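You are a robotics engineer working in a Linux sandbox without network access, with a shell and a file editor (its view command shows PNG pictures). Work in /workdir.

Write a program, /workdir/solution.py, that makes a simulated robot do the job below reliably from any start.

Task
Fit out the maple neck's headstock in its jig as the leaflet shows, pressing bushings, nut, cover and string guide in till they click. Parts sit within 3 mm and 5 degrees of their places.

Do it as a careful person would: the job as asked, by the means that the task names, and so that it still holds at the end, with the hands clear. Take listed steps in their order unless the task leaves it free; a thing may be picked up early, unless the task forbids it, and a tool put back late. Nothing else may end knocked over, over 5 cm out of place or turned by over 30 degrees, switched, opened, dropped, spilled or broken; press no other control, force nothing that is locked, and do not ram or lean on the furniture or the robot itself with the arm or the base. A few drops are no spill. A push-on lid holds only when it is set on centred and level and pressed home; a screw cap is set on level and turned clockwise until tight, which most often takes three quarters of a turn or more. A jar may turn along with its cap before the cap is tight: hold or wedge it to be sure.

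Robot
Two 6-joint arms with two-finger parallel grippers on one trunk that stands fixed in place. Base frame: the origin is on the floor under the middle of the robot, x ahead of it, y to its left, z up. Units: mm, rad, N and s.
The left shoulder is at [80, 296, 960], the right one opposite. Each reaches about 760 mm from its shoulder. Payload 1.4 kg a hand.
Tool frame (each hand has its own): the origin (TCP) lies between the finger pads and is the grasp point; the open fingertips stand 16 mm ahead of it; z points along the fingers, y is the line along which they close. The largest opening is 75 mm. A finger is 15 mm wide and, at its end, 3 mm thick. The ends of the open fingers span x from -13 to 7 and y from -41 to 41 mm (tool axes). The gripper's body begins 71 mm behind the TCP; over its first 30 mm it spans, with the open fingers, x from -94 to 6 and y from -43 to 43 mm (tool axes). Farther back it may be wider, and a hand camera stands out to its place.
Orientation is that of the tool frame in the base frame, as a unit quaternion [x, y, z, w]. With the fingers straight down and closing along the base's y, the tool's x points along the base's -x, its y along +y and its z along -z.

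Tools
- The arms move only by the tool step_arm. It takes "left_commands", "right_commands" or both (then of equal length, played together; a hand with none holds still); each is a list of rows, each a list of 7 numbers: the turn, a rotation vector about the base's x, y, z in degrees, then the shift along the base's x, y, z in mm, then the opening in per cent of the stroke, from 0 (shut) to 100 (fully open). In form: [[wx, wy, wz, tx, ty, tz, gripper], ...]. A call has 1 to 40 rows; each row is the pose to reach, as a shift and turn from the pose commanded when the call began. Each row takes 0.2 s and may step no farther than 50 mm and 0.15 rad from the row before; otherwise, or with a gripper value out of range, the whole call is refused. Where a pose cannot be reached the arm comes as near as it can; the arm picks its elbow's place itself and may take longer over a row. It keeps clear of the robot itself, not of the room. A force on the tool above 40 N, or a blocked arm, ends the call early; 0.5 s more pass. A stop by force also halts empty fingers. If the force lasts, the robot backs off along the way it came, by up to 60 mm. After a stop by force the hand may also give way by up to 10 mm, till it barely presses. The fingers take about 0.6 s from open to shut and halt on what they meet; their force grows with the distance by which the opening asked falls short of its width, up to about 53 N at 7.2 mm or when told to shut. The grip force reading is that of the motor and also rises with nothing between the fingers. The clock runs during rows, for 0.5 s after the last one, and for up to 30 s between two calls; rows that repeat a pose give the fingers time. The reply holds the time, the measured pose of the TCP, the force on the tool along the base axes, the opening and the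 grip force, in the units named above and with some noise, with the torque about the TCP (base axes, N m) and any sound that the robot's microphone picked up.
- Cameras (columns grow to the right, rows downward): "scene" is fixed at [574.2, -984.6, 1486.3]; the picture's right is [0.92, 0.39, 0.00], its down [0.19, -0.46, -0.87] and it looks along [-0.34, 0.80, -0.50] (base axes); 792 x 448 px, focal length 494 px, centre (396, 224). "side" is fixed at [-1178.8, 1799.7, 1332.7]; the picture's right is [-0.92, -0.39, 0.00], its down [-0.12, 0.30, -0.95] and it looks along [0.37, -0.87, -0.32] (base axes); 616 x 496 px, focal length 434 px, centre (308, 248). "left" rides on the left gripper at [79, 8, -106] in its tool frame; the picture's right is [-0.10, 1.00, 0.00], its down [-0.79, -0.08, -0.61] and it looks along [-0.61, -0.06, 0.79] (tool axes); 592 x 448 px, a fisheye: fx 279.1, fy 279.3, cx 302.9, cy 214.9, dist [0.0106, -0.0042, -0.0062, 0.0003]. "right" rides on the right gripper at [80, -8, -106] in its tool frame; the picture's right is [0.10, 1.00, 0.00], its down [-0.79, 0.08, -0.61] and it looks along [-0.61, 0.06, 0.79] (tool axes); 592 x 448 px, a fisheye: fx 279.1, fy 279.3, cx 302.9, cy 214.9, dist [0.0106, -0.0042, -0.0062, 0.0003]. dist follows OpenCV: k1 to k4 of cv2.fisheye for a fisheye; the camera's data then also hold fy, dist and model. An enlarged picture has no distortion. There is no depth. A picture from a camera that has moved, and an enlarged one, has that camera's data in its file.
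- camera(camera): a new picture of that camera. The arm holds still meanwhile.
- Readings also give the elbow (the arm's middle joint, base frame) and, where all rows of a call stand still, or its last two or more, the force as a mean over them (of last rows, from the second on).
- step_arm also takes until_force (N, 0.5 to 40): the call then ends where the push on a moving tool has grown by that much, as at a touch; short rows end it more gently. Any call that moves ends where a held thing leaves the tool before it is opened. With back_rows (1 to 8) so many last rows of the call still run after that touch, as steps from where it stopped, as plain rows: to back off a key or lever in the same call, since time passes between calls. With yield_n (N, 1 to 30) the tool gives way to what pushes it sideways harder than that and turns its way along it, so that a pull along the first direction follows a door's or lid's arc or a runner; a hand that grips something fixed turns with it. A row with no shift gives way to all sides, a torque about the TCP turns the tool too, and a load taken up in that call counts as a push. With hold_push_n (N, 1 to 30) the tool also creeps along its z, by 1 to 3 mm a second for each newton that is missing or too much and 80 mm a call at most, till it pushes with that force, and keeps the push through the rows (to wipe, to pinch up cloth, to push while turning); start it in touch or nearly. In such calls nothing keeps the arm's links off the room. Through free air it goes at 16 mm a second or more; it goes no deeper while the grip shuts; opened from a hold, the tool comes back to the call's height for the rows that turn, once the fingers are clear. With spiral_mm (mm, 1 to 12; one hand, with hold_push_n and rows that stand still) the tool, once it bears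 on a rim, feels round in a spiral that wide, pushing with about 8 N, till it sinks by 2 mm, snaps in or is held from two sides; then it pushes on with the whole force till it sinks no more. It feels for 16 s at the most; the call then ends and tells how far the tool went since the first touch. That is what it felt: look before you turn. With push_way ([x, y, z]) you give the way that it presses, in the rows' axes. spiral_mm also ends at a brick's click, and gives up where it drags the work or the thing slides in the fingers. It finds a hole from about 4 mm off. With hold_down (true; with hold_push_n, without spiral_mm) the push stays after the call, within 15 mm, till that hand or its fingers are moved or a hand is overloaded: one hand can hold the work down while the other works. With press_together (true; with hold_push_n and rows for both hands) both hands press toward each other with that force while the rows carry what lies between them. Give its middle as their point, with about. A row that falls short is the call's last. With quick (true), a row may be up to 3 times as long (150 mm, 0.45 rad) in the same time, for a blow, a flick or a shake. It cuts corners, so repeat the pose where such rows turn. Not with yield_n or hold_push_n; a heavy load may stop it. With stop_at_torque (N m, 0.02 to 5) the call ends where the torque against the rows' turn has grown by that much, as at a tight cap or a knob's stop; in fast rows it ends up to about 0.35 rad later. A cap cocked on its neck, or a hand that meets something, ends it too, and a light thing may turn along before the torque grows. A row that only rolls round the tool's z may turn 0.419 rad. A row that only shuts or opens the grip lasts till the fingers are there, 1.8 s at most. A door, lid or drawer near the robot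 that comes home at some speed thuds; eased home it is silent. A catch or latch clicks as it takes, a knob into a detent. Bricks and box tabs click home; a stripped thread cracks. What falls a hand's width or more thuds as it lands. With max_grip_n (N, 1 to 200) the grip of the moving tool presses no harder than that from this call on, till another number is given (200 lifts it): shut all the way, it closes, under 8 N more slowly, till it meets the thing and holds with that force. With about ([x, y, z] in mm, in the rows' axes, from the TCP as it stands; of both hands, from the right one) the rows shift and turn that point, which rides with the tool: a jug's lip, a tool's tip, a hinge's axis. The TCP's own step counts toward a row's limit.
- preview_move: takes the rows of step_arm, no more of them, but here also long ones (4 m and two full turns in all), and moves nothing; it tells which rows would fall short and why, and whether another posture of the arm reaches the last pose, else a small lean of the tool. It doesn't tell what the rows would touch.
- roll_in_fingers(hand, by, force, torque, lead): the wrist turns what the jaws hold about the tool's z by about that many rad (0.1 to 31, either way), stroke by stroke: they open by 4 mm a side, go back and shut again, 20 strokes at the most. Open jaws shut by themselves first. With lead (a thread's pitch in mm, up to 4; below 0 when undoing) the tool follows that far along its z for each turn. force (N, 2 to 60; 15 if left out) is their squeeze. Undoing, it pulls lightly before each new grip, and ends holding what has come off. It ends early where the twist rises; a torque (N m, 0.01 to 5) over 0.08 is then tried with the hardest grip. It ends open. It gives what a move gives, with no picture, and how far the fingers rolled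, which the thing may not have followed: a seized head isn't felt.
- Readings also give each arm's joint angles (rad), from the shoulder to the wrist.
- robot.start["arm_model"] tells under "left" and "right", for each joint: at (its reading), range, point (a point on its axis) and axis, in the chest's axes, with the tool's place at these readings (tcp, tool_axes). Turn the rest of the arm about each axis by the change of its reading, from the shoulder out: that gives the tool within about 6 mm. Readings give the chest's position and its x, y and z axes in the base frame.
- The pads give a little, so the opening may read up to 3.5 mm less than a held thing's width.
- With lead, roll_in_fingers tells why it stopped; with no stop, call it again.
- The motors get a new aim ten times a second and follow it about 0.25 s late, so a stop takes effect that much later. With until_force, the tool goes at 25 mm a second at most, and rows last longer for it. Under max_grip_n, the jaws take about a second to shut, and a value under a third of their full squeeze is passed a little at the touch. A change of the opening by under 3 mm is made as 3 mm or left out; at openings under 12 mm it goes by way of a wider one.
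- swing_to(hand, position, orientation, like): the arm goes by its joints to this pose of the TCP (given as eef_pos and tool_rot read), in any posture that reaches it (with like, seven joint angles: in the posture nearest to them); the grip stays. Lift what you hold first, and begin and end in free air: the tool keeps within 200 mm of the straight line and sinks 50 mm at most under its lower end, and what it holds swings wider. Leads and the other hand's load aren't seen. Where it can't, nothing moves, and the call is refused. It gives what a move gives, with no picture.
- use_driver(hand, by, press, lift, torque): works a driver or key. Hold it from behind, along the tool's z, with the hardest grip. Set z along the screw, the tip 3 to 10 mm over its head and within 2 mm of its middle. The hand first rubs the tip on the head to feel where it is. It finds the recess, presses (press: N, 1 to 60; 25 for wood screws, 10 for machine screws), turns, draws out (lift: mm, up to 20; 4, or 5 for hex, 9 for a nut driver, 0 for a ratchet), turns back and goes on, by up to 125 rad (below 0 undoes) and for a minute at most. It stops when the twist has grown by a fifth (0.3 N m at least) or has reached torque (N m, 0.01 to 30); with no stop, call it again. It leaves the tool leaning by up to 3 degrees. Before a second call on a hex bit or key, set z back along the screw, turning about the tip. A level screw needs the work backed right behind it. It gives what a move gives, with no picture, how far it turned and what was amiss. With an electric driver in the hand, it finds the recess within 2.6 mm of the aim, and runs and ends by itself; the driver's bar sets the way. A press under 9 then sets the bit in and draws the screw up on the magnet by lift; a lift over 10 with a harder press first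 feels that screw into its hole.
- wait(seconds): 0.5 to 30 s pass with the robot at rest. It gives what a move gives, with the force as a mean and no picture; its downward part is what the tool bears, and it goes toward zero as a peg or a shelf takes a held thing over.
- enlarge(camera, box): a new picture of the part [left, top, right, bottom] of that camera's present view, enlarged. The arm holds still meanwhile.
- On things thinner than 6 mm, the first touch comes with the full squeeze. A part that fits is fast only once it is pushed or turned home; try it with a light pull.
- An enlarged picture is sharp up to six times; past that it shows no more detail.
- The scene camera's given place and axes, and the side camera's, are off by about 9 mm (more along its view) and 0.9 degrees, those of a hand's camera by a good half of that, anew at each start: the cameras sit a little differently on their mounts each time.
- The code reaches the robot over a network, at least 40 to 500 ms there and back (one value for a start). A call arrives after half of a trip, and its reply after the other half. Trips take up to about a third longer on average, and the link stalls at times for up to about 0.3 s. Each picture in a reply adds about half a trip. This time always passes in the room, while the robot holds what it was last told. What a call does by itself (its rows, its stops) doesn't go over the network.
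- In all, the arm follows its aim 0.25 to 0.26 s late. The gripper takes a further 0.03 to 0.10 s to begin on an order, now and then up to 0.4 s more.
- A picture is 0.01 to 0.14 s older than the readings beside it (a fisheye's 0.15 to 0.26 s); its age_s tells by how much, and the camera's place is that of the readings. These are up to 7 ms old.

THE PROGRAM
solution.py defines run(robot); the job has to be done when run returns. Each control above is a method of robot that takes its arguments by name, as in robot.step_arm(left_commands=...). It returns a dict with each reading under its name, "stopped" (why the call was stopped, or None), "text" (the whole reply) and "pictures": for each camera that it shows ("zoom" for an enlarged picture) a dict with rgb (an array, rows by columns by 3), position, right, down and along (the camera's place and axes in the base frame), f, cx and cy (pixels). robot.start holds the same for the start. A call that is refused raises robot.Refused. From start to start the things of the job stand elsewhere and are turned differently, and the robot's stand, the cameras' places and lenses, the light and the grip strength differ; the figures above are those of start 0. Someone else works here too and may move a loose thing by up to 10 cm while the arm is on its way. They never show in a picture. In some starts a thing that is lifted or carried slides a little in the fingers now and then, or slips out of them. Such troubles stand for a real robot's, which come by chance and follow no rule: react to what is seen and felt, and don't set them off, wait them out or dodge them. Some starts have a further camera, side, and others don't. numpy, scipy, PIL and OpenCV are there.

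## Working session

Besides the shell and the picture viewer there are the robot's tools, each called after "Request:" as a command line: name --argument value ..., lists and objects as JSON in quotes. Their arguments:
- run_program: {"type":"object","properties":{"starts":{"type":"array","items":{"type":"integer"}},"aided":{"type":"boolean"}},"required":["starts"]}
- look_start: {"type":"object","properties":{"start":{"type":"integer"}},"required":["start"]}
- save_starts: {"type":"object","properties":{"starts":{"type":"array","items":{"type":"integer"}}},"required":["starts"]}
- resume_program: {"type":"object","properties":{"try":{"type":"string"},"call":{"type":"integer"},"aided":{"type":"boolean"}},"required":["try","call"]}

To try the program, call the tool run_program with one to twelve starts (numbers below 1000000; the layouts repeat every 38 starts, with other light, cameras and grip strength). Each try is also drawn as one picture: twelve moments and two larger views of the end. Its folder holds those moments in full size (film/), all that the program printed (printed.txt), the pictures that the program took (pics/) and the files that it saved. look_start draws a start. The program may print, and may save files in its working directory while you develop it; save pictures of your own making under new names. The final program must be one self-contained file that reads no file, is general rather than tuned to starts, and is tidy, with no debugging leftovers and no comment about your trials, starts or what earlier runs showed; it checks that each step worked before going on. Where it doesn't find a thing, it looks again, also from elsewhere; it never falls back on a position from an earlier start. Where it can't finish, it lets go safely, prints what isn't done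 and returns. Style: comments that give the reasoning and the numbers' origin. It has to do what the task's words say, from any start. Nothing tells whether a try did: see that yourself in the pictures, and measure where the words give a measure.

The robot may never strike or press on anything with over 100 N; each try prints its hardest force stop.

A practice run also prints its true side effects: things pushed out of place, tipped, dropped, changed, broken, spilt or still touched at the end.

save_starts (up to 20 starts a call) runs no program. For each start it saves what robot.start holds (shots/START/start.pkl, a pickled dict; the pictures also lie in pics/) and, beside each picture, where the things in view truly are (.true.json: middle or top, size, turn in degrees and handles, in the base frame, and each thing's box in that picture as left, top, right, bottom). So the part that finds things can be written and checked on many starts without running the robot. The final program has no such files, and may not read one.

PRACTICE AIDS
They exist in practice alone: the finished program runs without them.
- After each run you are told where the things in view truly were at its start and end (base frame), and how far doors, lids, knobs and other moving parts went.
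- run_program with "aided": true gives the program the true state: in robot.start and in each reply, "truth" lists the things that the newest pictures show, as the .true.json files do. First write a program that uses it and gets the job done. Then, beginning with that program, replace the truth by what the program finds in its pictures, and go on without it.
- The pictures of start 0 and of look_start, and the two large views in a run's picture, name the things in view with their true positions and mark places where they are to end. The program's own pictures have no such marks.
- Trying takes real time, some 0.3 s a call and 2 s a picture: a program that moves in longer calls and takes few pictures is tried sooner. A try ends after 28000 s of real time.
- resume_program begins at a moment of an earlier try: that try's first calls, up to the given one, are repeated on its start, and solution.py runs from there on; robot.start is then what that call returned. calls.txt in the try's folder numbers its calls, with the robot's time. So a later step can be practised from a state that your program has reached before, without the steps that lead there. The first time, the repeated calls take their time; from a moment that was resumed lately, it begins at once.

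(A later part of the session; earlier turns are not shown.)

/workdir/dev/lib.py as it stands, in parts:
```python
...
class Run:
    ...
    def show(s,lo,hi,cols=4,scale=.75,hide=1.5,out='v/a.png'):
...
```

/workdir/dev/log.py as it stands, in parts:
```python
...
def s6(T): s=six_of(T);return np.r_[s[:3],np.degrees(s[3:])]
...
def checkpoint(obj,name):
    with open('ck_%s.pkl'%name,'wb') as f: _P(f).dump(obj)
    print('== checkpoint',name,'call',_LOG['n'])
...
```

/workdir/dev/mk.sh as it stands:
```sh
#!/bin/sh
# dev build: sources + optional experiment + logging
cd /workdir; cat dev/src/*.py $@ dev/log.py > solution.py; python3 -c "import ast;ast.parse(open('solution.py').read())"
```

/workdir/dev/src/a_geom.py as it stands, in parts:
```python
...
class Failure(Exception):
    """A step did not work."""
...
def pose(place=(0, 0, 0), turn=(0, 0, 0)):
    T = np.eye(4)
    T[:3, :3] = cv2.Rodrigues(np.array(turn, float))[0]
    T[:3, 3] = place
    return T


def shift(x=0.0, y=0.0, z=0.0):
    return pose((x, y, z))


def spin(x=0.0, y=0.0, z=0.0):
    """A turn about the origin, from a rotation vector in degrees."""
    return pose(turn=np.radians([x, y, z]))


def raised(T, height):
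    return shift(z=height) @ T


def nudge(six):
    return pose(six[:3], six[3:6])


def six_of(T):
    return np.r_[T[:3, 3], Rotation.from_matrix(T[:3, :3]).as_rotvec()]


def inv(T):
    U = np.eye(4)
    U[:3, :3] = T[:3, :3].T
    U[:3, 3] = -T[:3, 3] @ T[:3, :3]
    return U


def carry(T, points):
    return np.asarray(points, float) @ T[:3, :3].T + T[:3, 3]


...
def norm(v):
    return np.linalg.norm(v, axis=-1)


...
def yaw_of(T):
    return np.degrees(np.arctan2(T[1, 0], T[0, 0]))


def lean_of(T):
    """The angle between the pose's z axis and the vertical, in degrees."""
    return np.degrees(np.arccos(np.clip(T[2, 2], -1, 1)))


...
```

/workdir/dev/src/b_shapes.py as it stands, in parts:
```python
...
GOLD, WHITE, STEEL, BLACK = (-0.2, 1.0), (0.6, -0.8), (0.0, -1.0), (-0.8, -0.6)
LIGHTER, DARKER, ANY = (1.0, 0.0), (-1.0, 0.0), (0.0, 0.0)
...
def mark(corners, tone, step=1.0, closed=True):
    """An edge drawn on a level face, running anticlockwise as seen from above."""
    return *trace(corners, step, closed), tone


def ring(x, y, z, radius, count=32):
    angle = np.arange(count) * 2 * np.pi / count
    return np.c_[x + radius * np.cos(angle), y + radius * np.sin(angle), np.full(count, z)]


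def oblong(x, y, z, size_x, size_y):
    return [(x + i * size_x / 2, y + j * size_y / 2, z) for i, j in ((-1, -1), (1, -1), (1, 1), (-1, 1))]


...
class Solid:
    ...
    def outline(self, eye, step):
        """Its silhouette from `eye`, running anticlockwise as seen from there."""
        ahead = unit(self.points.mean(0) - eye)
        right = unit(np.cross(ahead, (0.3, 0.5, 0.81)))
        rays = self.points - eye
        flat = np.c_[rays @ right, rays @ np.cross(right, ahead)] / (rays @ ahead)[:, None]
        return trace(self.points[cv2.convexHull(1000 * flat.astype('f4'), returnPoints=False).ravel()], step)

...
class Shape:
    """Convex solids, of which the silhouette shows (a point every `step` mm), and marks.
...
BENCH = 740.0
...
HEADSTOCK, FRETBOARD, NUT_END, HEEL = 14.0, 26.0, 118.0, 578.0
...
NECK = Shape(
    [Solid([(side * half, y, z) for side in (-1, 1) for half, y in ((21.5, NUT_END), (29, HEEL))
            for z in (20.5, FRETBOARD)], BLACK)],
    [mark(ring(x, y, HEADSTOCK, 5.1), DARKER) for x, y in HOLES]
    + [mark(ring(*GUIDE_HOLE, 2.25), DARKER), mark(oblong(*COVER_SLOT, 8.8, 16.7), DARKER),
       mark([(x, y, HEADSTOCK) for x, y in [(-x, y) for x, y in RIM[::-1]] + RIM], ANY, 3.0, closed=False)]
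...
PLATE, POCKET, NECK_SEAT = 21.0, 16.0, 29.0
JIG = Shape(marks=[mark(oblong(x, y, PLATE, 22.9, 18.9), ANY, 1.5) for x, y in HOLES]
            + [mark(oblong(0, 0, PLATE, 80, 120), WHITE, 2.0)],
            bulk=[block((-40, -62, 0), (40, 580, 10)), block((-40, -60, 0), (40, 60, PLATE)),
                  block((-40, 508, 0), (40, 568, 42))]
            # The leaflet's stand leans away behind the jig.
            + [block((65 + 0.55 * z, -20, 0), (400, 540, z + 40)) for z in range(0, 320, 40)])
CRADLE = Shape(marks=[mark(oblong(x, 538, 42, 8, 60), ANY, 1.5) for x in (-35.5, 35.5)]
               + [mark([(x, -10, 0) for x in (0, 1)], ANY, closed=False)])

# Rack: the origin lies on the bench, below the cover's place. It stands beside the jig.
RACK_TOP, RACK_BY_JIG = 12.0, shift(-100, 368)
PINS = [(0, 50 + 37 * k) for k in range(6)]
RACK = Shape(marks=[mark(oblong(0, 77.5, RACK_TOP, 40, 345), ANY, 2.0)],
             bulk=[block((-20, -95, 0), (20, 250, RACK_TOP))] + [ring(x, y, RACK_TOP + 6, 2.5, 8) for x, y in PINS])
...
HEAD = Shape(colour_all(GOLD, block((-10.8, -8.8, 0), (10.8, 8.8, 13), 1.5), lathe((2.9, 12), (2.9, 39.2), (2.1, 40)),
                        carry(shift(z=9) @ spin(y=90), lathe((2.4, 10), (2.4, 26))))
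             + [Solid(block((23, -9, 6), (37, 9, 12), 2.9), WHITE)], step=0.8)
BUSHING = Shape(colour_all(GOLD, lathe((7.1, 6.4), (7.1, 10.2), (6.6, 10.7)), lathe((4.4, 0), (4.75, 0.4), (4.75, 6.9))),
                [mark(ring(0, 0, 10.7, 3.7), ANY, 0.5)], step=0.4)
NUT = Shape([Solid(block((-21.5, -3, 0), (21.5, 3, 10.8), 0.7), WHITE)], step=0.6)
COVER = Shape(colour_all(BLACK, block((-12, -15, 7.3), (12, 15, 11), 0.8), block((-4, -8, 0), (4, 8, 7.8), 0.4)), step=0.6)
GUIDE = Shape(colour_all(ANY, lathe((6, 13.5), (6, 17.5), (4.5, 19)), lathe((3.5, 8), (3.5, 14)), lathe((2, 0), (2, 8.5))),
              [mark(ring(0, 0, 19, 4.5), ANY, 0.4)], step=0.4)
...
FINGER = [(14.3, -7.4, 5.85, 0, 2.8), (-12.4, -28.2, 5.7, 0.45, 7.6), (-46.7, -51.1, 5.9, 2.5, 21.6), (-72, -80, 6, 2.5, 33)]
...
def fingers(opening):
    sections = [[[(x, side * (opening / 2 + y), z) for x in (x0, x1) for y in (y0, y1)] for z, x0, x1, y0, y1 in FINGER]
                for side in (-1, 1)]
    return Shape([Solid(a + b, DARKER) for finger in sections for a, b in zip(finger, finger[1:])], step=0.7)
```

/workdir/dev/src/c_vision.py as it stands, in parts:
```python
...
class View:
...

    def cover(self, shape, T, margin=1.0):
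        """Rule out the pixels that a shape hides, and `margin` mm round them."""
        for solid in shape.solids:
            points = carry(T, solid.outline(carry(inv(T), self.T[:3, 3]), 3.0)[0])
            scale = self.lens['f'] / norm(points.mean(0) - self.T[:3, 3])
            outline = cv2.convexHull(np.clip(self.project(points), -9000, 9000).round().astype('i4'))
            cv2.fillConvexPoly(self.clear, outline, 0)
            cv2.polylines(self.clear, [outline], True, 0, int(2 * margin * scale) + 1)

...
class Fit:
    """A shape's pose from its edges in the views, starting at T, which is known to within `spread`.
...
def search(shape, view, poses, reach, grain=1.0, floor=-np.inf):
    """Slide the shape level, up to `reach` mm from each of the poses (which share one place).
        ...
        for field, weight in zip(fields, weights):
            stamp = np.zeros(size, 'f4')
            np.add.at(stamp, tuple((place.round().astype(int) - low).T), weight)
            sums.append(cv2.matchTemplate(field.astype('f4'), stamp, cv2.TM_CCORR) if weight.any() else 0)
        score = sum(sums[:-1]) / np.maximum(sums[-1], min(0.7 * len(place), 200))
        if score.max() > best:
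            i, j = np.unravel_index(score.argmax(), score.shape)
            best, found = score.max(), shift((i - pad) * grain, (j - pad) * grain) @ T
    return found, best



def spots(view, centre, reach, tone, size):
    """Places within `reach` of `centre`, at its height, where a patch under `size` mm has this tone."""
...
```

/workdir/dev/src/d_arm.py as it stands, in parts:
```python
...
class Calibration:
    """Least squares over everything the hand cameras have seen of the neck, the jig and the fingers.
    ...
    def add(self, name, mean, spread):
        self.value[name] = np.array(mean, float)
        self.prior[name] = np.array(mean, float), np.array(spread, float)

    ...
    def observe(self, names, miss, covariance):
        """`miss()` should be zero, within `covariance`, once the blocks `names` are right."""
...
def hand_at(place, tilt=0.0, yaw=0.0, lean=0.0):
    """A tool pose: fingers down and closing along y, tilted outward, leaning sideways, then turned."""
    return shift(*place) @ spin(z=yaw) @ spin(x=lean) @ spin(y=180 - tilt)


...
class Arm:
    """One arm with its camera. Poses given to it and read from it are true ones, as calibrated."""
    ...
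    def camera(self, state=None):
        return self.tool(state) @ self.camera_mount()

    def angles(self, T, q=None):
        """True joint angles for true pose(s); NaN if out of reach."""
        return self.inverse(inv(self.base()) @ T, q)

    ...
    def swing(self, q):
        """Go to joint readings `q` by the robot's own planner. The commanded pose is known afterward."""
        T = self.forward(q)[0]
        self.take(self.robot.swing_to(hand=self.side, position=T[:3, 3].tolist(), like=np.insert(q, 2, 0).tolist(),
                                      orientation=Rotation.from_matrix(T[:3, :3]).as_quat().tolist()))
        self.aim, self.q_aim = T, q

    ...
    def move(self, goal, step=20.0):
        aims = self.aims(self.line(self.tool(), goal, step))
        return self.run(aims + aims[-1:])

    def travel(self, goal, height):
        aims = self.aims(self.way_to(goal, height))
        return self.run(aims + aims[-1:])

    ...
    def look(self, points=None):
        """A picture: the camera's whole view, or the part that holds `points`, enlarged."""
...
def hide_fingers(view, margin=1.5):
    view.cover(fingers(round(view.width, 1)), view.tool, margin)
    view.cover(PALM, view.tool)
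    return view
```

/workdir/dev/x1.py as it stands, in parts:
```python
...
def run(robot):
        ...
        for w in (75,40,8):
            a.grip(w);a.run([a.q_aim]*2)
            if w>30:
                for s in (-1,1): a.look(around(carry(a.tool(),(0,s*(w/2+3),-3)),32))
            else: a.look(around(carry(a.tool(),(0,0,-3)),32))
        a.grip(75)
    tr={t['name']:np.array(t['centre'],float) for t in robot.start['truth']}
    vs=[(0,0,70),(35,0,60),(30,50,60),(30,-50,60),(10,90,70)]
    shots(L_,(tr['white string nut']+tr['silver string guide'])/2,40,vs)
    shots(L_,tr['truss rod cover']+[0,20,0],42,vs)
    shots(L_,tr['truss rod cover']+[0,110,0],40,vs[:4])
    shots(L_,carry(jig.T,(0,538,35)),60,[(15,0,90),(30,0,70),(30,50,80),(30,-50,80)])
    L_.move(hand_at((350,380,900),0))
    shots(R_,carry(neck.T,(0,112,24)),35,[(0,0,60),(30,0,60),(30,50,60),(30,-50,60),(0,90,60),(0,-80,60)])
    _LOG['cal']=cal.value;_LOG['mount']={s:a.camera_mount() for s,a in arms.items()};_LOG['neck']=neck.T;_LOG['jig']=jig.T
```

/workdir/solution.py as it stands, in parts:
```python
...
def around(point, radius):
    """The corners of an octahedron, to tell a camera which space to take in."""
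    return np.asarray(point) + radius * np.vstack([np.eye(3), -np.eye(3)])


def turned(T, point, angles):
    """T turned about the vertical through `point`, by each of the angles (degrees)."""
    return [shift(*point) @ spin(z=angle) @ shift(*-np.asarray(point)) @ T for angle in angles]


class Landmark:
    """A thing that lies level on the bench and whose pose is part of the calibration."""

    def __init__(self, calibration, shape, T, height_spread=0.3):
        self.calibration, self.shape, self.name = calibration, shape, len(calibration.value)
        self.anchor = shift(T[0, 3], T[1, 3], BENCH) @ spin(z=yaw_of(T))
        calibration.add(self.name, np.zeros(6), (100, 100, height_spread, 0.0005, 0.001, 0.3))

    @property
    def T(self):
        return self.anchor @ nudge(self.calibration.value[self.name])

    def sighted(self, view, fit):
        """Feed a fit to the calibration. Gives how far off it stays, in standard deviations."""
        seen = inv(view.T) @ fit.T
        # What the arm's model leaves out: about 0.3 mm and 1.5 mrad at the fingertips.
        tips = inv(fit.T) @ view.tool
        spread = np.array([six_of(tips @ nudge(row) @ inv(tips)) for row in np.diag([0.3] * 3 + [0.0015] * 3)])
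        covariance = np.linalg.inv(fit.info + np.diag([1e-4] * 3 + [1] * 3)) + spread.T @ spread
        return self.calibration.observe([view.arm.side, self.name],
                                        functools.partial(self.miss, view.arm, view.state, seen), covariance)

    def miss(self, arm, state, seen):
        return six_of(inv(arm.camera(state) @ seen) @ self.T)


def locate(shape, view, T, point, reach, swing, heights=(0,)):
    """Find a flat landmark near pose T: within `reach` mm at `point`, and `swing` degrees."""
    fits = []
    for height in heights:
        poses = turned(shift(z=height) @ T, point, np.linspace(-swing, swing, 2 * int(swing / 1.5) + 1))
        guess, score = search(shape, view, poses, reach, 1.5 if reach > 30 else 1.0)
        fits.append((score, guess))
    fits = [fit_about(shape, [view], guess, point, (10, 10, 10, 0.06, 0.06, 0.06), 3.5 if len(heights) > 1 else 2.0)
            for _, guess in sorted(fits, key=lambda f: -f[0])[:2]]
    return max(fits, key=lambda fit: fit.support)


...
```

View /workdir/v/a.png

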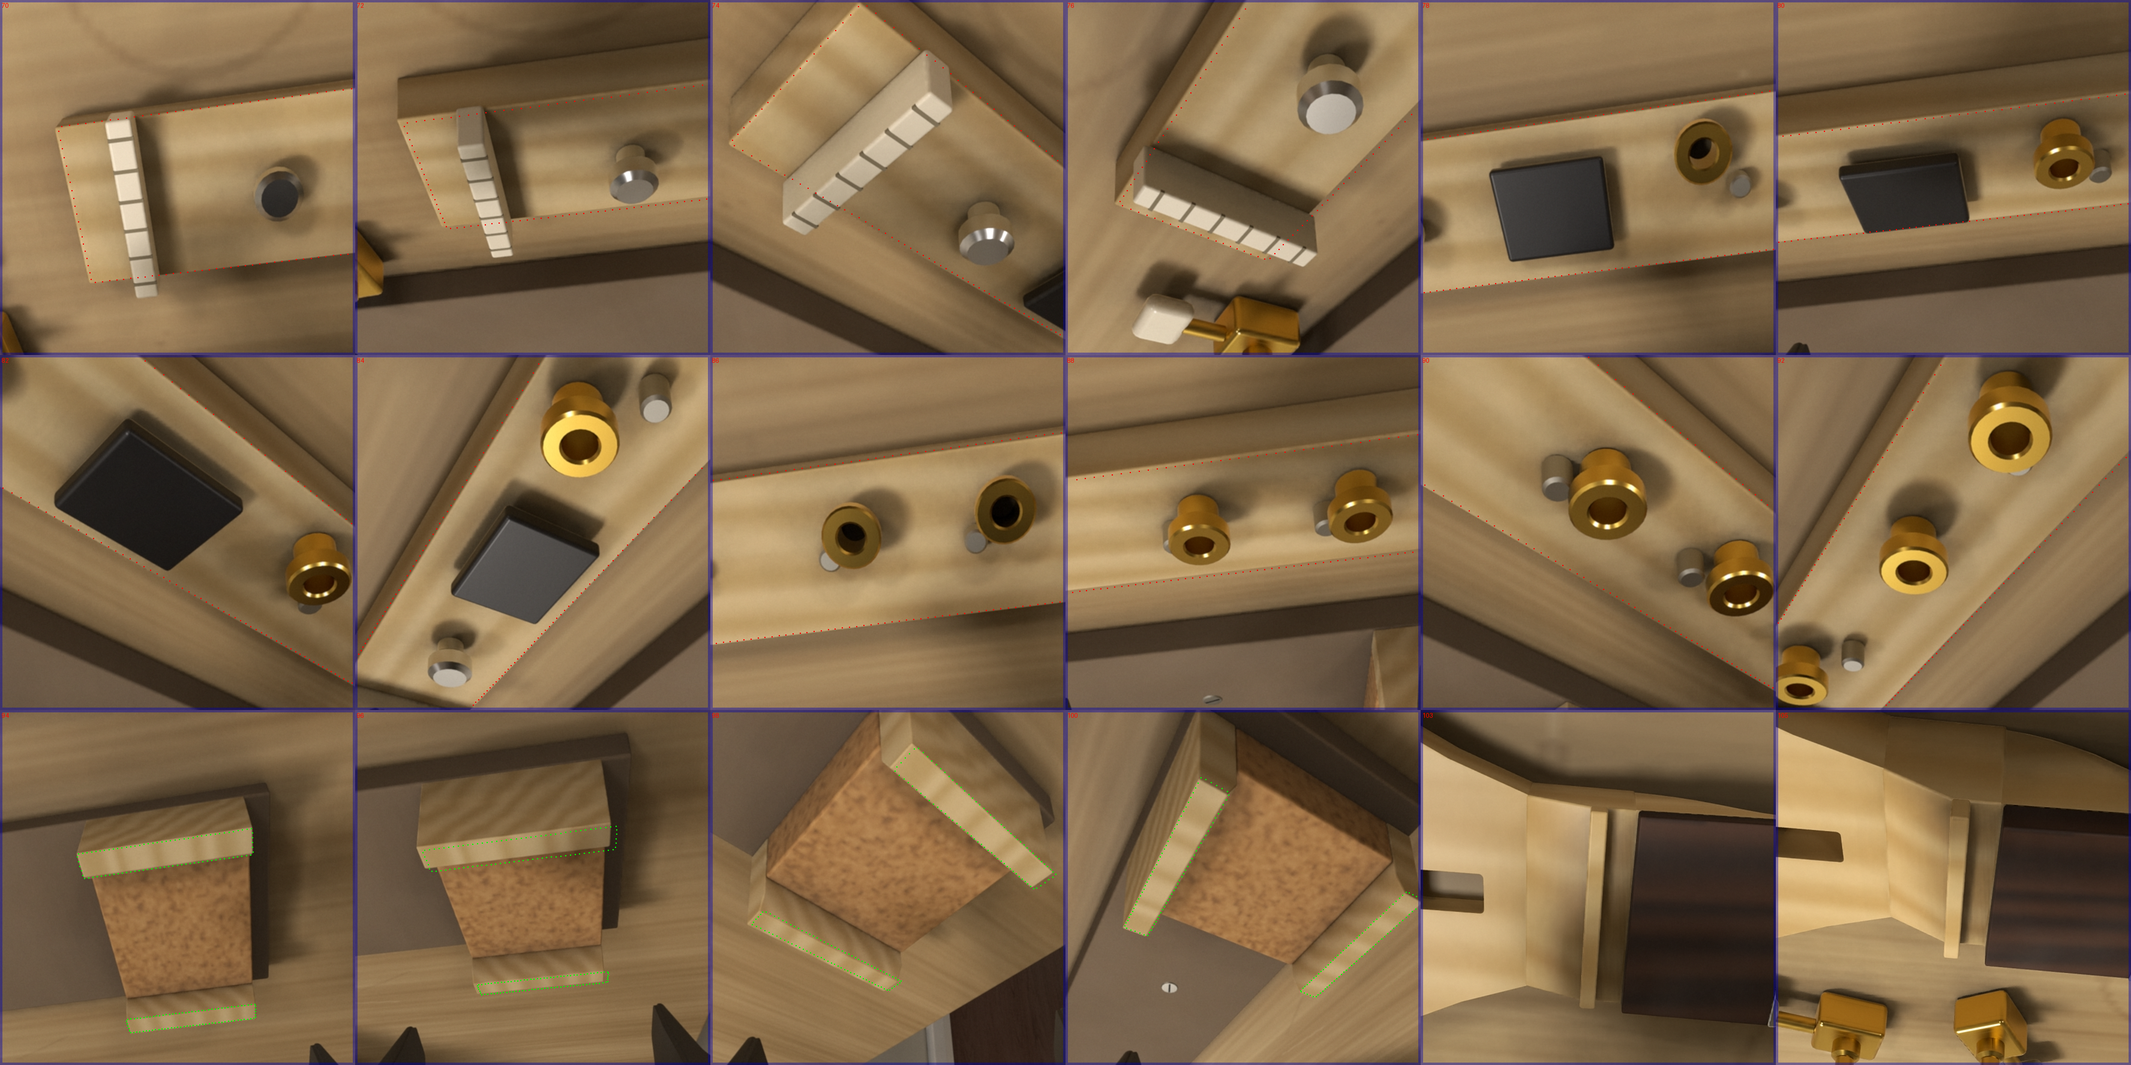

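```bash
cd /workdir/dev; python3 - <<'E'
p='src/b_shapes.py';s=open(p).read()
s=s.replace('''CRADLE = Shape(marks=[mark(oblong(x, 538, 42, 8, 60), ANY, 1.5) for x in (-35.5, 35.5)]
               + [mark([(x, -10, 0) for x in (0, 1)], ANY, closed=False)])
''','''CRADLE = Shape(marks=[mark(oblong(x, 538, 42, 8, 60), ANY, 1.5) for x in (-35.5, 35.5)])  # in the jig's frame
''')
open(p,'w').write(s)
p='src/c_vision.py';s=open(p).read()
s=s.replace('''    def cover(self, shape, T, margin=1.0):
        """Rule out the pixels that a shape hides, and `margin` mm round them."""
        for solid in shape.solids:
            points = carry(T, solid.outline(carry(inv(T), self.T[:3, 3]), 3.0)[0])
            scale = self.lens['f'] / norm(points.mean(0) - self.T[:3, 3])
''','''    def cover(self, shape, T, margin=1.0, floor=-np.inf):
        """Rule out the pixels that a shape hides (above `floor`), and `margin` mm round them."""
        for solid in shape.solids:
            points = carry(T, solid.outline(carry(inv(T), self.T[:3, 3]), 3.0)[0])
            if points[:, 2].max() < floor or carry(inv(self.T), points)[:, 2].min() < 5:
                continue
            points[:, 2] = np.maximum(points[:, 2], floor)
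            scale = self.lens['f'] / norm(points.mean(0) - self.T[:3, 3])
''')
s=s.replace("    return found, best\n\n\n\n","    return found, best\n\n\n")
open(p,'w').write(s)
E
cat > src/e_world.py <<'E'

# --------------------------------------------------------------------------- things and their grips

TILTS, YAWS = np.arange(-50, 51, 5), np.arange(0, 360, 15)  # the grips that are considered, in degrees
ANY_WAY, EITHER_WAY, ONE_WAY = range(24), (0, 12), (0,)  # as indices into YAWS


def around(point, radius):
    """The corners of an octahedron, to tell a camera which space to take in."""
    return np.asarray(point) + radius * np.vstack([np.eye(3), -np.eye(3)])


def turned(T, point, angles):
    """T turned about the vertical through `point`, by each of the angles (degrees)."""
    return [shift(*point) @ spin(z=angle) @ shift(*-np.asarray(point)) @ T for angle in angles]


def pinch(height, tips, tilt, yaw, lean=0.0):
    """The tool's pose that pinches the z axis at `height`, with the fingers' lowest edge at `tips`."""
    sine, cosine = np.sin(np.radians(tilt)), np.cos(np.radians(tilt))
    end, back, front = FINGER[0][:3]
    x = (back + front) / 2 + 4 * sine  # a tilted pad holds a flat thing near its lower corner
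    z = end - (height - tips - max((front - x) * sine, (back - x) * sine)) / cosine
    return hand_at((0, 0, height), tilt, yaw, lean) @ shift(-x, 0, -z)


@functools.lru_cache(16)
def hand_points(opening):
    """Points on the hand in the tool's frame: fingers, palm, wrist motor and camera."""
    sections = np.array(FINGER)
    points = [*itertools.product((-94, -45, 8), (-48, 0, 48), [-60]), *itertools.product([-130], (-45, 45), [-180]),
              *around((86, 0, -115), 20)]
    for z in (14.3, 7, -2, -12.4, -28, -46.7, -72):
        x0, x1, y0, y1 = (np.interp(-z, -sections[:, 0], column) for column in sections.T[1:])
        points += [(x, side * (opening / 2 + y), z) for x in np.linspace(x0, x1, 4) for y in (y0 - 4, y1) for side in (-1, 1)]
    return np.array(points)


class Kind:
    """A kind of loose part.

    tone, size: its colour and breadth (mm), for spotting it from afar.
    width, height, tips: it is pinched where it is `width` wide, at `height`, the fingers reaching down to `tips`.
    grips: the yaws at which the fingers may close on it. turns: those by which it may sit turned in its place.
    entry: how far it has to come down from where it first meets its place.
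    press: the opening of the fingers that press it home; None if it needs no pressing.
    """

    def __init__(self, name, shape, tone, size, width, height, tips, grips, turns, entry, press):
        self.name, self.shape, self.tone, self.size, self.width = name, shape, tone, size, width
        self.height, self.tips, self.turns, self.entry, self.press = height, tips, turns, entry, press
        self.opening = width + 10
        self.grasps = np.array([[pinch(height, tips, tilt, yaw) for yaw in YAWS] for tilt in TILTS])
        self.barred = np.where(np.isin(range(len(YAWS)), grips), 0, np.inf)
        self.round = turns is ANY_WAY


HEADS = Kind('machine head', HEAD, GOLD, 31, 5.8, 28, 20, ANY_WAY, ONE_WAY, 5.0, None)
BUSHINGS = Kind('bushing', BUSHING, GOLD, 31, 14.2, 8.5, 4.0, ANY_WAY, ANY_WAY, 19.4, 8.5)
NUTS = Kind('nut', NUT, WHITE, 21, 6.0, 8.5, 5.0, EITHER_WAY, ONE_WAY, 5.5, 0.0)
COVERS = Kind('truss rod cover', COVER, BLACK, 45, 30.0, 9.2, 6.0, EITHER_WAY, ONE_WAY, 7.3, 0.0)
GUIDES = Kind('string guide', GUIDE, STEEL, 21, 12.0, 15.5, 11.0, ANY_WAY, ANY_WAY, 8.0, 0.0)


class Thing:
    """A shape at pose T. A loose part also has a kind, and has no pose while it is lost."""

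    def __init__(self, shape, T=None, kind=None):
        self.shape, self.T, self.kind = shape, T, kind
        self.done = False

    def points(self):
        return carry(self.T, self.shape.points)


class Landmark(Thing):
    """A thing that lies level on the bench and whose pose is part of the calibration."""

    def __init__(self, calibration, shape, T):
        self.calibration, self.shape, self.name = calibration, shape, len(calibration.value)
        self.anchor = shift(T[0, 3], T[1, 3], BENCH) @ spin(z=yaw_of(T))
        calibration.add(self.name, np.zeros(6), (100, 100, 0.4, 0.0005, 0.001, 0.3))

    @property
    def T(self):
        return self.anchor @ nudge(self.calibration.value[self.name])

    def sighted(self, view, fit):
        """Feed a fit to the calibration. Gives how far off it stays, in standard deviations."""
        seen = inv(view.T) @ fit.T
        # What the arm's model leaves out: about 0.3 mm and 1.5 mrad at the fingertips.
        tips = inv(fit.T) @ view.tool
        spread = np.array([six_of(tips @ nudge(row) @ inv(tips)) for row in np.diag([0.3] * 3 + [0.0015] * 3)])
        covariance = np.linalg.inv(fit.info + np.diag([1e-4] * 3 + [1] * 3)) + spread.T @ spread
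        return self.calibration.observe([view.arm.side, self.name],
                                        functools.partial(self.miss, view.arm, view.state, seen), covariance)

    def miss(self, arm, state, seen):
        return six_of(inv(arm.camera(state) @ seen) @ self.T)


class Bench:
    """What is known to be where."""

    def __init__(self):
        self.neck = self.jig = self.rack = None
        self.parts = [Thing(kind.shape, kind=kind) for kind in [HEADS] * 6 + [BUSHINGS] * 6 + [NUTS, COVERS, GUIDES]]

    def all_of(self, kind):
        return [part for part in self.parts if part.kind is kind]

    def things(self, skip=None):
        return [thing for thing in [self.neck, self.jig, self.rack, *self.parts]
                if thing is not None and thing is not skip and thing.T is not None]

    @staticmethod
    def beside(points, T, body):
        """How far the points lie outside the footprint of a body at pose T (below 0: inside)."""
        ways = ring(0, 0, 0, 1, 16) @ spin(z=yaw_of(T))[:3, :3].T
        return (points @ ways.T - (carry(T, body) @ ways.T).max(0)).max(-1)

    def ground(self, place):
        """The height of the broad surface at a place: bench, rack, jig or neck."""
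        return max([BENCH] + [carry(thing.T, body)[:, 2].max() for thing in self.things() if thing.shape.bulk
                              and thing not in self.parts for body in thing.shape.bulk
                              if np.ptp(body[:, 0]) > 10 and self.beside(place, thing.T, body) < 0])

    def clearance(self, points, skip=None):
        """How clear the points are of everything: 1 stands for 6 mm beside a thing or 3 mm above it."""
        clear = (points[..., 2] - BENCH) / 3
        middle = points.reshape(-1, 3).mean(0)
        for thing in self.things(skip):
            for body in thing.shape.bulk:
                if self.beside(middle, thing.T, body) < 300:
                    above = (points[..., 2] - carry(thing.T, body)[:, 2].max()) / 3
                    low = above < 1
                    clear[low] = np.minimum(clear[low], np.maximum(above[low], self.beside(points[low], thing.T, body) / 6))
        return clear

    def mask(self, view, skip=None):
        """Rule out what the hand and the known parts (but one) hide in a view."""
        hide_fingers(view)
        for part in self.parts:
            if part is not skip and part.T is not None and norm(part.T[:3, 3] - view.T[:3, 3]) < 700:
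                view.cover(part.shape, part.T, 1.0, self.ground(part.T[:3, 3]))
        return view

    def free_spots(self):
        """Places on the bare bench, between its front edge and the jig, where a part can be set down."""
        spots = carry(self.jig.T, list(itertools.product(range(-215, -80, 25), range(-130, 400, 25), [0])))
        room = np.min([self.beside(spots, thing.T, body) for thing in self.things() for body in thing.shape.bulk], 0)
        return spots[room > min(50, room.max() - 5)]


def locate(shape, view, T, point, reach, swing, heights=(0,)):
    """Find a flat landmark near pose T: within `reach` mm at `point`, and `swing` degrees."""
    guesses = []
    for height in heights:
        poses = turned(raised(T, height), point, np.linspace(-swing, swing, 2 * int(swing / 1.5) + 1))
        guesses.append(search(shape, view, poses, reach, 1.5 if reach > 30 else 1.0))
    fits = [Fit(shape, [view], guess, (10, 10, 10, 0.06, 0.06, 0.06), 3.5 if len(heights) > 1 else 2.0, frame=shift(*point))
            for guess, _ in sorted(guesses, key=lambda guess: -guess[1])[:2]]
    return max(fits, key=lambda fit: fit.support)


def recognise(kind, view, poses, reach, floor):
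    """The fit of a part that stands within `reach` mm of one of the poses, as high up as they do."""
    guess, _ = search(kind.shape, view, poses, reach, 0.6, floor)
    level, eye = carry(guess, kind.shape.points)[:, 2].min(), view.T[:3, 3]
    roll = 0.001 if kind.round else 0.1
    fit = Fit(kind.shape, [view], guess, (3, 3, 1, 0.1, 0.1, roll), 2.0, floor)
    # One picture tells the direction of a part well and its distance badly, so it is slid along
    # the line of sight till it rests on its ground. A slight lean is taken for noise.
    T = fit.T
    leaning = lean_of(T) > 5
    if not leaning:
        middle = shift(z=kind.height / 2)
        T = shift(*(T @ middle)[:3, 3]) @ spin(z=yaw_of(T)) @ inv(middle)
    ray = T[:3, 3] - eye
    T = shift(*ray * (level - carry(T, kind.shape.points)[:, 2].min()) / ray[2]) @ T
    lean = 0.05 if leaning else 0.003
    return Fit(kind.shape, [view], T, (2, 2, 0.1, lean, lean, roll), 1.0, floor, frame=shift(*T[:3, 3]))


def vantage(arm, point, back, tilt=5, yaw=0):
    """A pose in reach, as near as can be to the one asked, that shows the point clear of the fingers."""
    grid = np.array(list(itertools.product(range(0, 55, 5), range(-90, 91, 10))))
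    aside = shift(0.325 * (106 + back) - 79, 0, -back)  # the point lies 18 degrees off the fingers' direction
    poses = np.array([hand_at(point, *angles) @ aside for angles in grid])
    cost = np.where(arm.room(poses) > 0.1, np.abs(grid - (tilt, yaw)) @ (1, 0.3), np.inf)
    if np.isinf(cost.min()):
        raise Failure(f'the {arm.side} arm cannot look at {np.round(point)}')
    return poses[cost.argmin()]


# --------------------------------------------------------------------------- choosing grips

CRUISE = BENCH + 72  # the tallest things in the way are the posts in the jig, 56 mm high


def grip_costs(bench, arm, part, T):
    """For each of the kind's grips, how awkward it is with the part at T; inf where it is impossible."""
    tools = T @ part.kind.grasps
    room = np.minimum(arm.room(tools), arm.room(raised(tools, max(0, CRUISE - T[2, 3]) + 10)))
    clear = np.zeros(room.shape)
    if room.max() > 0.04:
        reached = tools[room > 0.04]
        points = hand_points(part.kind.opening) @ np.swapaxes(reached[:, :3, :3], 1, 2) + reached[:, None, :3, 3]
        clear[room > 0.04] = bench.clearance(points, part).min(1)
    tilt = np.degrees(np.arcsin(-tools[..., 2, 0]))  # a level camera judges distance badly
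    lean = np.degrees(np.arcsin(tools[..., 2, 1]))
    cost = (3 * np.maximum(0, 1 - room / 0.25) ** 2 + 3 * np.maximum(0, 1 - clear) ** 2
            + ((tilt - 5) / 40) ** 2 + (lean / 25) ** 2)
    return np.where((clear > 0.15) & (tools[..., 2, 2] < -0.5), cost, np.inf)


def match(take, put, turns):
    """The cheapest grip that serves at both ends of a move: its cost, the part's turn, its index."""
    total = take + np.array([np.roll(put, -turn, 1) for turn in turns])
    turn, *index = np.unravel_index(total.argmin(), total.shape)
    return total.min(), turns[turn], tuple(index)


def next_move(bench, arms, part, seat):
    """The next move that takes a part toward its seat: cost, arm, grasp, goal, and whether that is the seat.

    Only the first arm reaches the seats. A part that it can't bring there in one go is first
    set down on the bench, by either arm, where and how it suits.
    """
    kind, first = part.kind, arms[0]
    take = {arm: grip_costs(bench, arm, part, part.T) + kind.barred for arm in arms}
    end = grip_costs(bench, first, part, raised(seat, 3)) + kind.barred
    cost, turn, index = match(take[first], end, kind.turns)
    moves = [(cost, first, kind.grasps[index], seat @ spin(z=YAWS[turn]), True)]
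    detour = 1.2  # the cost of handling it twice
    if cost > detour + end.min() and kind is not GUIDES:  # the guide doesn't stand on its pin
        spots = bench.free_spots()
        for arm in (arm for arm in arms if take[arm].min() < np.inf):
            reach = np.max([np.abs(norm(spots[:, :2] - a.pivots[0, :2]) - 380) for a in (first, arm)], 0)
            for spot in spots[np.argsort(reach + 0.1 * norm(spots - part.T[:3, 3]))[:6:3]]:
                there = {a: grip_costs(bench, a, part, shift(*spot)) for a in {first, arm}}
                for turn in ANY_WAY:
                    onward = match(np.roll(there[first], -turn, 1) + kind.barred, end, kind.turns)[0]
                    cost, _, index = match(take[arm], there[arm], [turn])
                    moves.append((cost + onward + detour, arm, kind.grasps[index], shift(*spot) @ spin(z=YAWS[turn]), False))
    return min(moves, key=lambda move: move[0])
E
cat > src/f_job.py <<'E'

# --------------------------------------------------------------------------- finding things

class Eyes:
    """Calibrates the arms and keeps the picture of the bench up to date."""

    # Views (tilt, yaw, distance) that differ enough to tell an arm's errors apart.
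    ROUND = ((25, -40, 90), (0, 50, 80), (30, 0, 70), (15, 80, 80), (10, -80, 80))

    def __init__(self, robot):
        self.calibration, self.bench = Calibration(), Bench()
        self.arms = self.right, self.left = [Arm(robot, side, self.calibration) for side in ('right', 'left')]
        self.busy = None

    @staticmethod
    def rest_pose(arm):
        return hand_at((300, np.sign(arm.pivots[0, 1]) * 400, 950))

    def go(self, arm, goal, hang=18.0):
        """Take the hand to a pose, over everything on the bench; `hang` mm hang below its TCP."""
        if self.busy not in (None, arm):
            self.busy.travel(self.rest_pose(self.busy), CRUISE + 18)
        self.busy = arm
        arm.travel(goal, CRUISE + hang)

    def find(self, arm, shape, guess, point, reach, swing):
        """Make a landmark of the shape, whose `point` is within about `reach` mm of where `guess` puts it."""
        for aside in ((0, 0), (0, 90), (-60, -90), (80, 0), (60, 180), (60, -180)):
            T = shift(*aside) @ guess
            self.go(arm, vantage(arm, carry(T, point), 200, 10))
            view = self.bench.mask(hide_fingers(arm.look(), 8))
            T, _ = search(shape, view, turned(T, carry(T, point), np.arange(-swing, swing + 1, 1.5)), reach, 2.0)
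            place = carry(T, point)
            try:
                self.go(arm, vantage(arm, place, 150))
            except Failure:
                continue
            view = self.bench.mask(hide_fingers(arm.look(around(place, 120)), 8))
            fit = locate(shape, view, T, place, 40, 6, range(-24, 25, 8))
            print('find', s6(fit.T), fit.support, fit.count)  # DEV
            if fit.support > 0.68 and fit.count > 100:
                landmark = Landmark(self.calibration, shape, fit.T)
                landmark.sighted(view, fit)
                return landmark
        raise Failure('a thing that the job needs is not to be found')

    def sight(self, arm, landmark, point, tilt, yaw, back, shape=None, doubt=15):
        """Improve the calibration by one more view of a landmark, which may seem `doubt` mm off."""
        place = carry(landmark.T, point)
        self.go(arm, vantage(arm, place, back, tilt, yaw))
        view = self.bench.mask(hide_fingers(arm.look(around(place, 65 + doubt)), 8))
        fit = locate(shape or landmark.shape, view, landmark.T, place, doubt, 3 if doubt < 30 else 6,
                     (0,) if doubt < 30 else range(-24, 25, 8))
        good = fit.support > 0.68 and fit.count > 60
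        off = carry(fit.T, point) - place  # DEV
        chi = landmark.sighted(view, fit) if good else -1
        print('sight', arm.side, point, tilt, yaw, off, '%.2f %d chi %.1f' % (fit.support, fit.count, chi))  # DEV
        return good

    def calibrate(self):
        bench, right, left = self.bench, self.right, self.left
        for arm in self.arms:
            arm.swing(arm.angles(self.rest_pose(arm)))
        bench.neck = self.find(right, NECK, shift(350, -250, BENCH), (0, 20, HEADSTOCK), 220, 12)
        for view, y in zip(self.ROUND, (20, 20, 80, 100, 20)):
            self.sight(right, bench.neck, (0, y, HEADSTOCK), *view)
        bench.jig = self.find(right, JIG, shift(*carry(bench.neck.T, (200, 0, 0))), (0, 0, PLATE), 180, 6)
        for view in ((35, -35, 80), (30, 40, 80), (30, 0, 50), (10, 0, 70)):
            self.sight(right, bench.jig, (0, 0, PLATE), *view)
        self.sight_fingers(right, (-130, 0, 0))
        self.sight(left, bench.neck, (0, 500, FRETBOARD), 5, 0, 150, doubt=45)
        for view, y in zip(self.ROUND, (500, 480, 430, 400, 480)):
            self.sight(left, bench.neck, (0, y, FRETBOARD), *view)
        self.sight(left, bench.neck, (0, 260, FRETBOARD), 20, -40, 80)
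        self.sight_fingers(left, (-160, 400, 0))
        bench.rack = self.find(left, RACK, bench.jig.T @ RACK_BY_JIG, (0, 0, RACK_TOP), 60, 3)
        for view in ((15, 0, 90), (30, -30, 80)):
            self.sight(left, bench.jig, (0, 538, 42), *view, shape=CRADLE)

    def sight_fingers(self, arm, place):
        """Sight the fingertips against the bench, near a place given in the jig's frame."""
        for step in range(5):
            self.go(arm, hand_at(raised(self.bench.jig.T @ shift(*place), 130)[:3, 3] + (-25 * step, 30 * step, 0), 5))
            fit = arm.sight_fingers()
            print('fingers', s6(fit.T), fit.support)  # DEV
            if fit.support > 0.6:
                return
        raise Failure(f'the {arm.side} camera does not make out its fingers')

    def examine(self, arm, part, poses, reach):
        """Look for the part within `reach` mm of the poses. If it is there, it gets its new pose."""
        kind, place = part.kind, poses[0][:3, 3]
        radius = norm(kind.shape.points - (0, 0, kind.height / 2)).max()
        view = self.bench.mask(arm.look(around(place + (0, 0, kind.height / 2), radius + reach)), part)
        return self.read(view, part, poses, reach)

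    def read(self, view, part, poses, reach):
        fit = recognise(part.kind, view, poses, reach, self.bench.ground(poses[0][:3, 3]) + 0.7)
        print('   see', part.kind.name, s6(fit.T), '%.2f %d' % (fit.support, fit.count))  # DEV
        if fit.support > 0.6 and fit.count > 40:
            part.T = fit.T
            return True
        return False

    def lost(self, kind):
        return [part for part in self.bench.all_of(kind) if part.T is None]

    def scan(self, arm, centre, kind, reach=220):
        """From high up, zoom in on each spot near `centre` that has the kind's colour."""
        bench = self.bench
        self.go(arm, vantage(arm, centre, 220))
        view = bench.mask(arm.look())
        places = spots(view, centre + (0, 0, 12), reach, kind.tone, kind.size)
        print('scan', arm.side, centre, len(places))  # DEV
        for place in places[:12]:
            if not self.lost(kind):
                return
            if all(norm(part.T[:3, 3] - place) > 22 for part in bench.parts if part.T is not None):
                T = shift(*place[:2], bench.ground(place))
                self.examine(arm, self.lost(kind)[0], turned(T, place, [0] if kind.round else range(0, 360, 10)), 20)

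    def hunt(self, kind, near):
        """Search the bench for the lost parts of a kind, beginning near a place."""
        grid = carry(self.bench.jig.T, list(itertools.product((-110, -210, 20), (-60, 140, 320, 500), [0])))
        for centre in [near, *sorted(grid, key=lambda centre: norm(centre - near))]:
            if not self.lost(kind):
                return
            arm = min(self.arms, key=lambda arm: norm(centre - arm.pivots[0]))
            self.scan(arm, np.r_[centre[:2], BENCH], kind)

    def survey(self):
        """Find all the parts: those of the rack at their places there, the machine heads on the bench."""
        bench, left = self.bench, self.left
        places = [(NUTS, -78, RACK_TOP), (GUIDES, -42, 4), (COVERS, 0, 8)] + [(BUSHINGS, y, RACK_TOP) for _, y in PINS]
        for first in range(0, len(places), 3):
            self.go(left, vantage(left, carry(bench.rack.T, (0, places[first + 1][1], RACK_TOP)), 90))
            for kind, y, z in places[first:first + 3]:
                T = bench.rack.T @ shift(0, y, z)
                self.examine(left, self.lost(kind)[0], turned(T, T[:3, 3], [0] if kind.round else range(-15, 16, 5)), 18)
        self.hunt(HEADS, carry(bench.jig.T, (-100, 40, 0)))
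E
cat > x5.py <<'E'

def run(robot):
    e=Eyes(robot);e.calibrate();e.survey()
    print('jig',s6(e.bench.jig.T),'rack in jig',s6(inv(e.bench.jig.T)@e.bench.rack.T))
    for p in e.bench.parts: print(p.kind.name,None if p.T is None else s6(p.T))
    checkpoint(e,'survey')
E
./mk.sh dev/x5.py; cd ..; python3 -c "
import time;t=time.time();import solution;print(time.time()-t)"
```

```text
0.43076300621032715
```

Request:
run_program --starts '[5]' --aided true

```text
start 5: the program ran to its end; ended at 118 s after 76 calls; force stops 0; side effects: none; picture: runs/022_start5/film.png
truly, at the start (base frame, mm): fretted maple neck middle [307.0, 2.0, 753.0], turned -90.0 degrees; gold machine head middle [445.0, -334.0, 760.0], turned -18.0 degrees; gold machine head middle [453.0, -18.0, 760.0], turned 96.0 degrees; gold machine head middle [395.0, -259.0, 760.0], turned -86.0 degrees; gold machine head middle [392.0, -187.0, 760.0], turned 165.0 degrees; gold machine head middle [401.0, -122.0, 760.0], turned -62.0 degrees; gold machine head middle [469.0, -120.0, 760.0], turned -167.0 degrees; gold bushing middle [430.0, 362.0, 757.0], turned -78.0 degrees; gold bushing middle [430.0, 326.0, 757.0], turned -86.0 degrees; gold bushing middle [418.0, 292.0, 757.0], turned -94.0 degrees; gold bushing middle [418.0, 246.0, 757.0], turned -94.0 degrees; gold bushing middle [419.0, 209.0, 757.0], turned -96.0 degrees; gold bushing middle [415.0, 155.0, 757.0], turned -96.0 degrees; truss rod cover middle [425.0, 115.0, 753.0], turned -90.0 degrees; silver string guide middle [425.0, 73.0, 753.0], turned -90.0 degrees; white string nut middle [425.0, 37.0, 757.0], turned -90.0 degrees
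truly, at the end (base frame, mm): fretted maple neck middle [307.0, 2.0, 753.0], turned -90.0 degrees; gold machine head middle [445.0, -334.0, 760.0], turned -18.0 degrees; gold machine head middle [453.0, -18.0, 760.0], turned 96.0 degrees; gold machine head middle [395.0, -259.0, 760.0], turned -86.0 degrees; gold machine head middle [392.0, -187.0, 760.0], turned 165.0 degrees; gold machine head middle [401.0, -122.0, 760.0], turned -62.0 degrees; gold machine head middle [469.0, -120.0, 760.0], turned -167.0 degrees; gold bushing middle [430.0, 362.0, 757.0], turned -78.0 degrees; gold bushing middle [430.0, 326.0, 757.0], turned -86.0 degrees; gold bushing middle [418.0, 292.0, 757.0], turned -94.0 degrees; gold bushing middle [418.0, 246.0, 757.0], turned -94.0 degrees; gold bushing middle [419.0, 209.0, 757.0], turned -96.0 degrees; gold bushing middle [415.0, 155.0, 757.0], turned -96.0 degrees; truss rod cover middle [425.0, 115.0, 753.0], turned -90.0 degrees; silver string guide middle [425.0, 73.0, 753.0], turned -90.0 degrees; white string nut middle [425.0, 37.0, 757.0], turned -90.0 degrees
 0.97 207 chi 0.7
sight left (0, 400, 26.0) 15 80 [ 0.18  0.44 -0.34] 0.99 172 chi 0.6
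sight left (0, 480, 26.0) 10 -80 [-0.41  0.61  0.15] 0.81 236 chi 0.9
sight left (0, 260, 26.0) 20 -40 [-0.61 -0.41 -0.07] 0.98 154 chi 1.8
fingers [-0.01  0.08  0.13 -0.08  0.    0.29] 0.7800687285223368
find [419.42 147.71 742.3    0.15   1.67   0.97] 0.9596774193548387 248
sight left (0, 538, 42) 15 0 [ 0.2   0.71 -0.78] 0.97 180 chi 5.0
sight left (0, 538, 42) 30 -30 [ 0.51 -1.77 -0.71] 0.98 180 chi 4.8
   see nut [421.17  59.24 751.95   0.    -0.     1.02] 0.49 113
   see string guide [424.88 113.69 744.14  -2.62   6.1    1.13] 0.23 172
   see truss rod cover [421.13 129.01 747.94   0.     0.03   1.13] 0.41 186
   see bushing [412.41 214.84 751.96  -0.01  -0.     1.08] 0.22 176
   see bushing [414.61 217.8  751.95  -0.01  -0.03   1.11] 0.97 176
   see bushing [412.56 255.   751.96  -0.     0.05   1.09] 0.95 176
   see bushing [411.94 300.07 751.95  -0.02  -0.01   1.11] 0.98 163
   see bushing [423.74 333.99 751.96   0.04   0.03   1.13] 0.96 167
   see bushing [422.72 370.35 751.97  -0.01   0.07   1.1 ] 0.97 169
scan right [ 426.69 -204.56  740.  ] 19
   see machine head [ 464.12   -9.11  740.      0.25    0.06 -173.27] 0.98 244
   see machine head [465.3  -99.2  739.96   0.12   0.01 -75.59] 0.87 254
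   see machine head [ 396.16 -167.42  739.96   -0.01    0.05 -104.32] 0.94 220
   see machine head [ 388.76 -120.95  739.97   -0.12    0.24   28.59] 0.78 213
   see machine head [ 443.97 -337.53  739.96   -0.23    0.03   73.36] 0.86 248
   see machine head [ 384.23 -252.54  739.96    0.      0.19    4.66] 0.82 216
jig [ 527.38 -242.78  740.08   -0.02   -0.02    1.02] rack in jig [-100.16  392.11    0.01    0.02    0.02    0.09]
machine head [ 464.12   -9.11  740.      0.25    0.06 -173.27]
machine head [465.3  -99.2  739.96   0.12   0.01 -75.59]
machine head [ 396.16 -167.42  739.96   -0.01    0.05 -104.32]
machine head [ 388.76 -120.95  739.97   -0.12    0.24   28.59]
machine head [ 443.97 -337.53  739.96   -0.23    0.03   73.36]
machine head [ 384.23 -252.54  739.96    0.      0.19    4.66]
bushing [414.61 217.8  751.95  -0.01  -0.03   1.11]
bushing [412.56 255.   751.96  -0.     0.05   1.09]
bushing [411.94 300.07 751.95  -0.02  -0.01   1.11]
bushing [423.74 333.99 751.96   0.04   0.03   1.13]
bushing [422.72 370.35 751.97  -0.01   0.07   1.1 ]
bushing None
nut None
truss rod cover None
string guide None
== checkpoint survey call 76
calls 76 pics 42 real 80 s cpu 9 s
```

```bash
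cd /workdir; head -22 runs/022_start5/printed.txt; cat > dev/t.py <<'E'
exec(open('dev/lib.py').read())
r=Run(22);print(list(r.info));r.show(44,70,5,.7)
E
python3 dev/t.py
```

```text
find [ 295.88 -259.9   741.89   -0.81    2.11   -0.47] 0.9973544973544973 378
sight right (0, 20, 14.0) 25 -40 [ 1.19  9.24 -1.98] 1.00 342 chi 0.9
sight right (0, 20, 14.0) 0 50 [0.38 2.73 1.84] 1.00 321 chi 0.8
sight right (0, 80, 14.0) 30 0 [0.52 0.78 0.41] 1.00 272 chi 1.7
sight right (0, 100, 14.0) 15 80 [-0.11  1.14 -0.1 ] 0.99 227 chi 1.0
sight right (0, 20, 14.0) 10 -80 [ 0.16 -0.53  0.03] 1.00 347 chi 1.0
find [ 527.21 -251.87  740.59   -0.03    0.26   -0.08] 0.9924528301886792 530
sight right (0, 0, 21.0) 35 -35 [ 0.35 -0.36  0.62] 0.98 530 chi 0.8
sight right (0, 0, 21.0) 30 40 [0.07 0.33 0.4 ] 0.96 528 chi 0.9
sight right (0, 0, 21.0) 30 0 [-0.23  0.19  0.19] 0.97 530 chi 1.3
sight right (0, 0, 21.0) 10 0 [ 0.51 -0.17  0.2 ] 0.97 517 chi 1.0
fingers [ 0.21 -0.61  1.12  0.17  0.01 -0.33] 0.7303754266211604
sight left (0, 500, 26.0) 5 0 [ -9.58 -11.89  -1.2 ] 0.87 223 chi 0.1
sight left (0, 500, 26.0) 25 -40 [ 1.73  4.69 -0.48] 0.92 217 chi 0.2
sight left (0, 480, 26.0) 0 50 [ 0.01 -1.56  0.51] 0.92 185 chi 0.3
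sight left (0, 430, 26.0) 30 0 [ 0.22 -1.78  0.35] 0.97 207 chi 0.7
sight left (0, 400, 26.0) 15 80 [ 0.18  0.44 -0.34] 0.99 172 chi 0.6
sight left (0, 480, 26.0) 10 -80 [-0.41  0.61  0.15] 0.81 236 chi 0.9
sight left (0, 260, 26.0) 20 -40 [-0.61 -0.41 -0.07] 0.98 154 chi 1.8
fingers [-0.01  0.08  0.13 -0.08  0.    0.29] 0.7800687285223368
find [419.42 147.71 742.3    0.15   1.67   0.97] 0.9596774193548387 248
sight left (0, 538, 42) 15 0 [ 0.2   0.71 -0.78] 0.97 180 chi 5.0
[4, 6, 8, 10, 12, 14, 16, 18, 20, 22, 24, 26, 28, 30, 33, 35, 37, 39, 41, 43, 45, 47, 49, 51, 53, 55, 57, 58, 59, 61, 62, 63, 65, 66, 67, 70, 71, 72, 73, 74, 75, 76]
```

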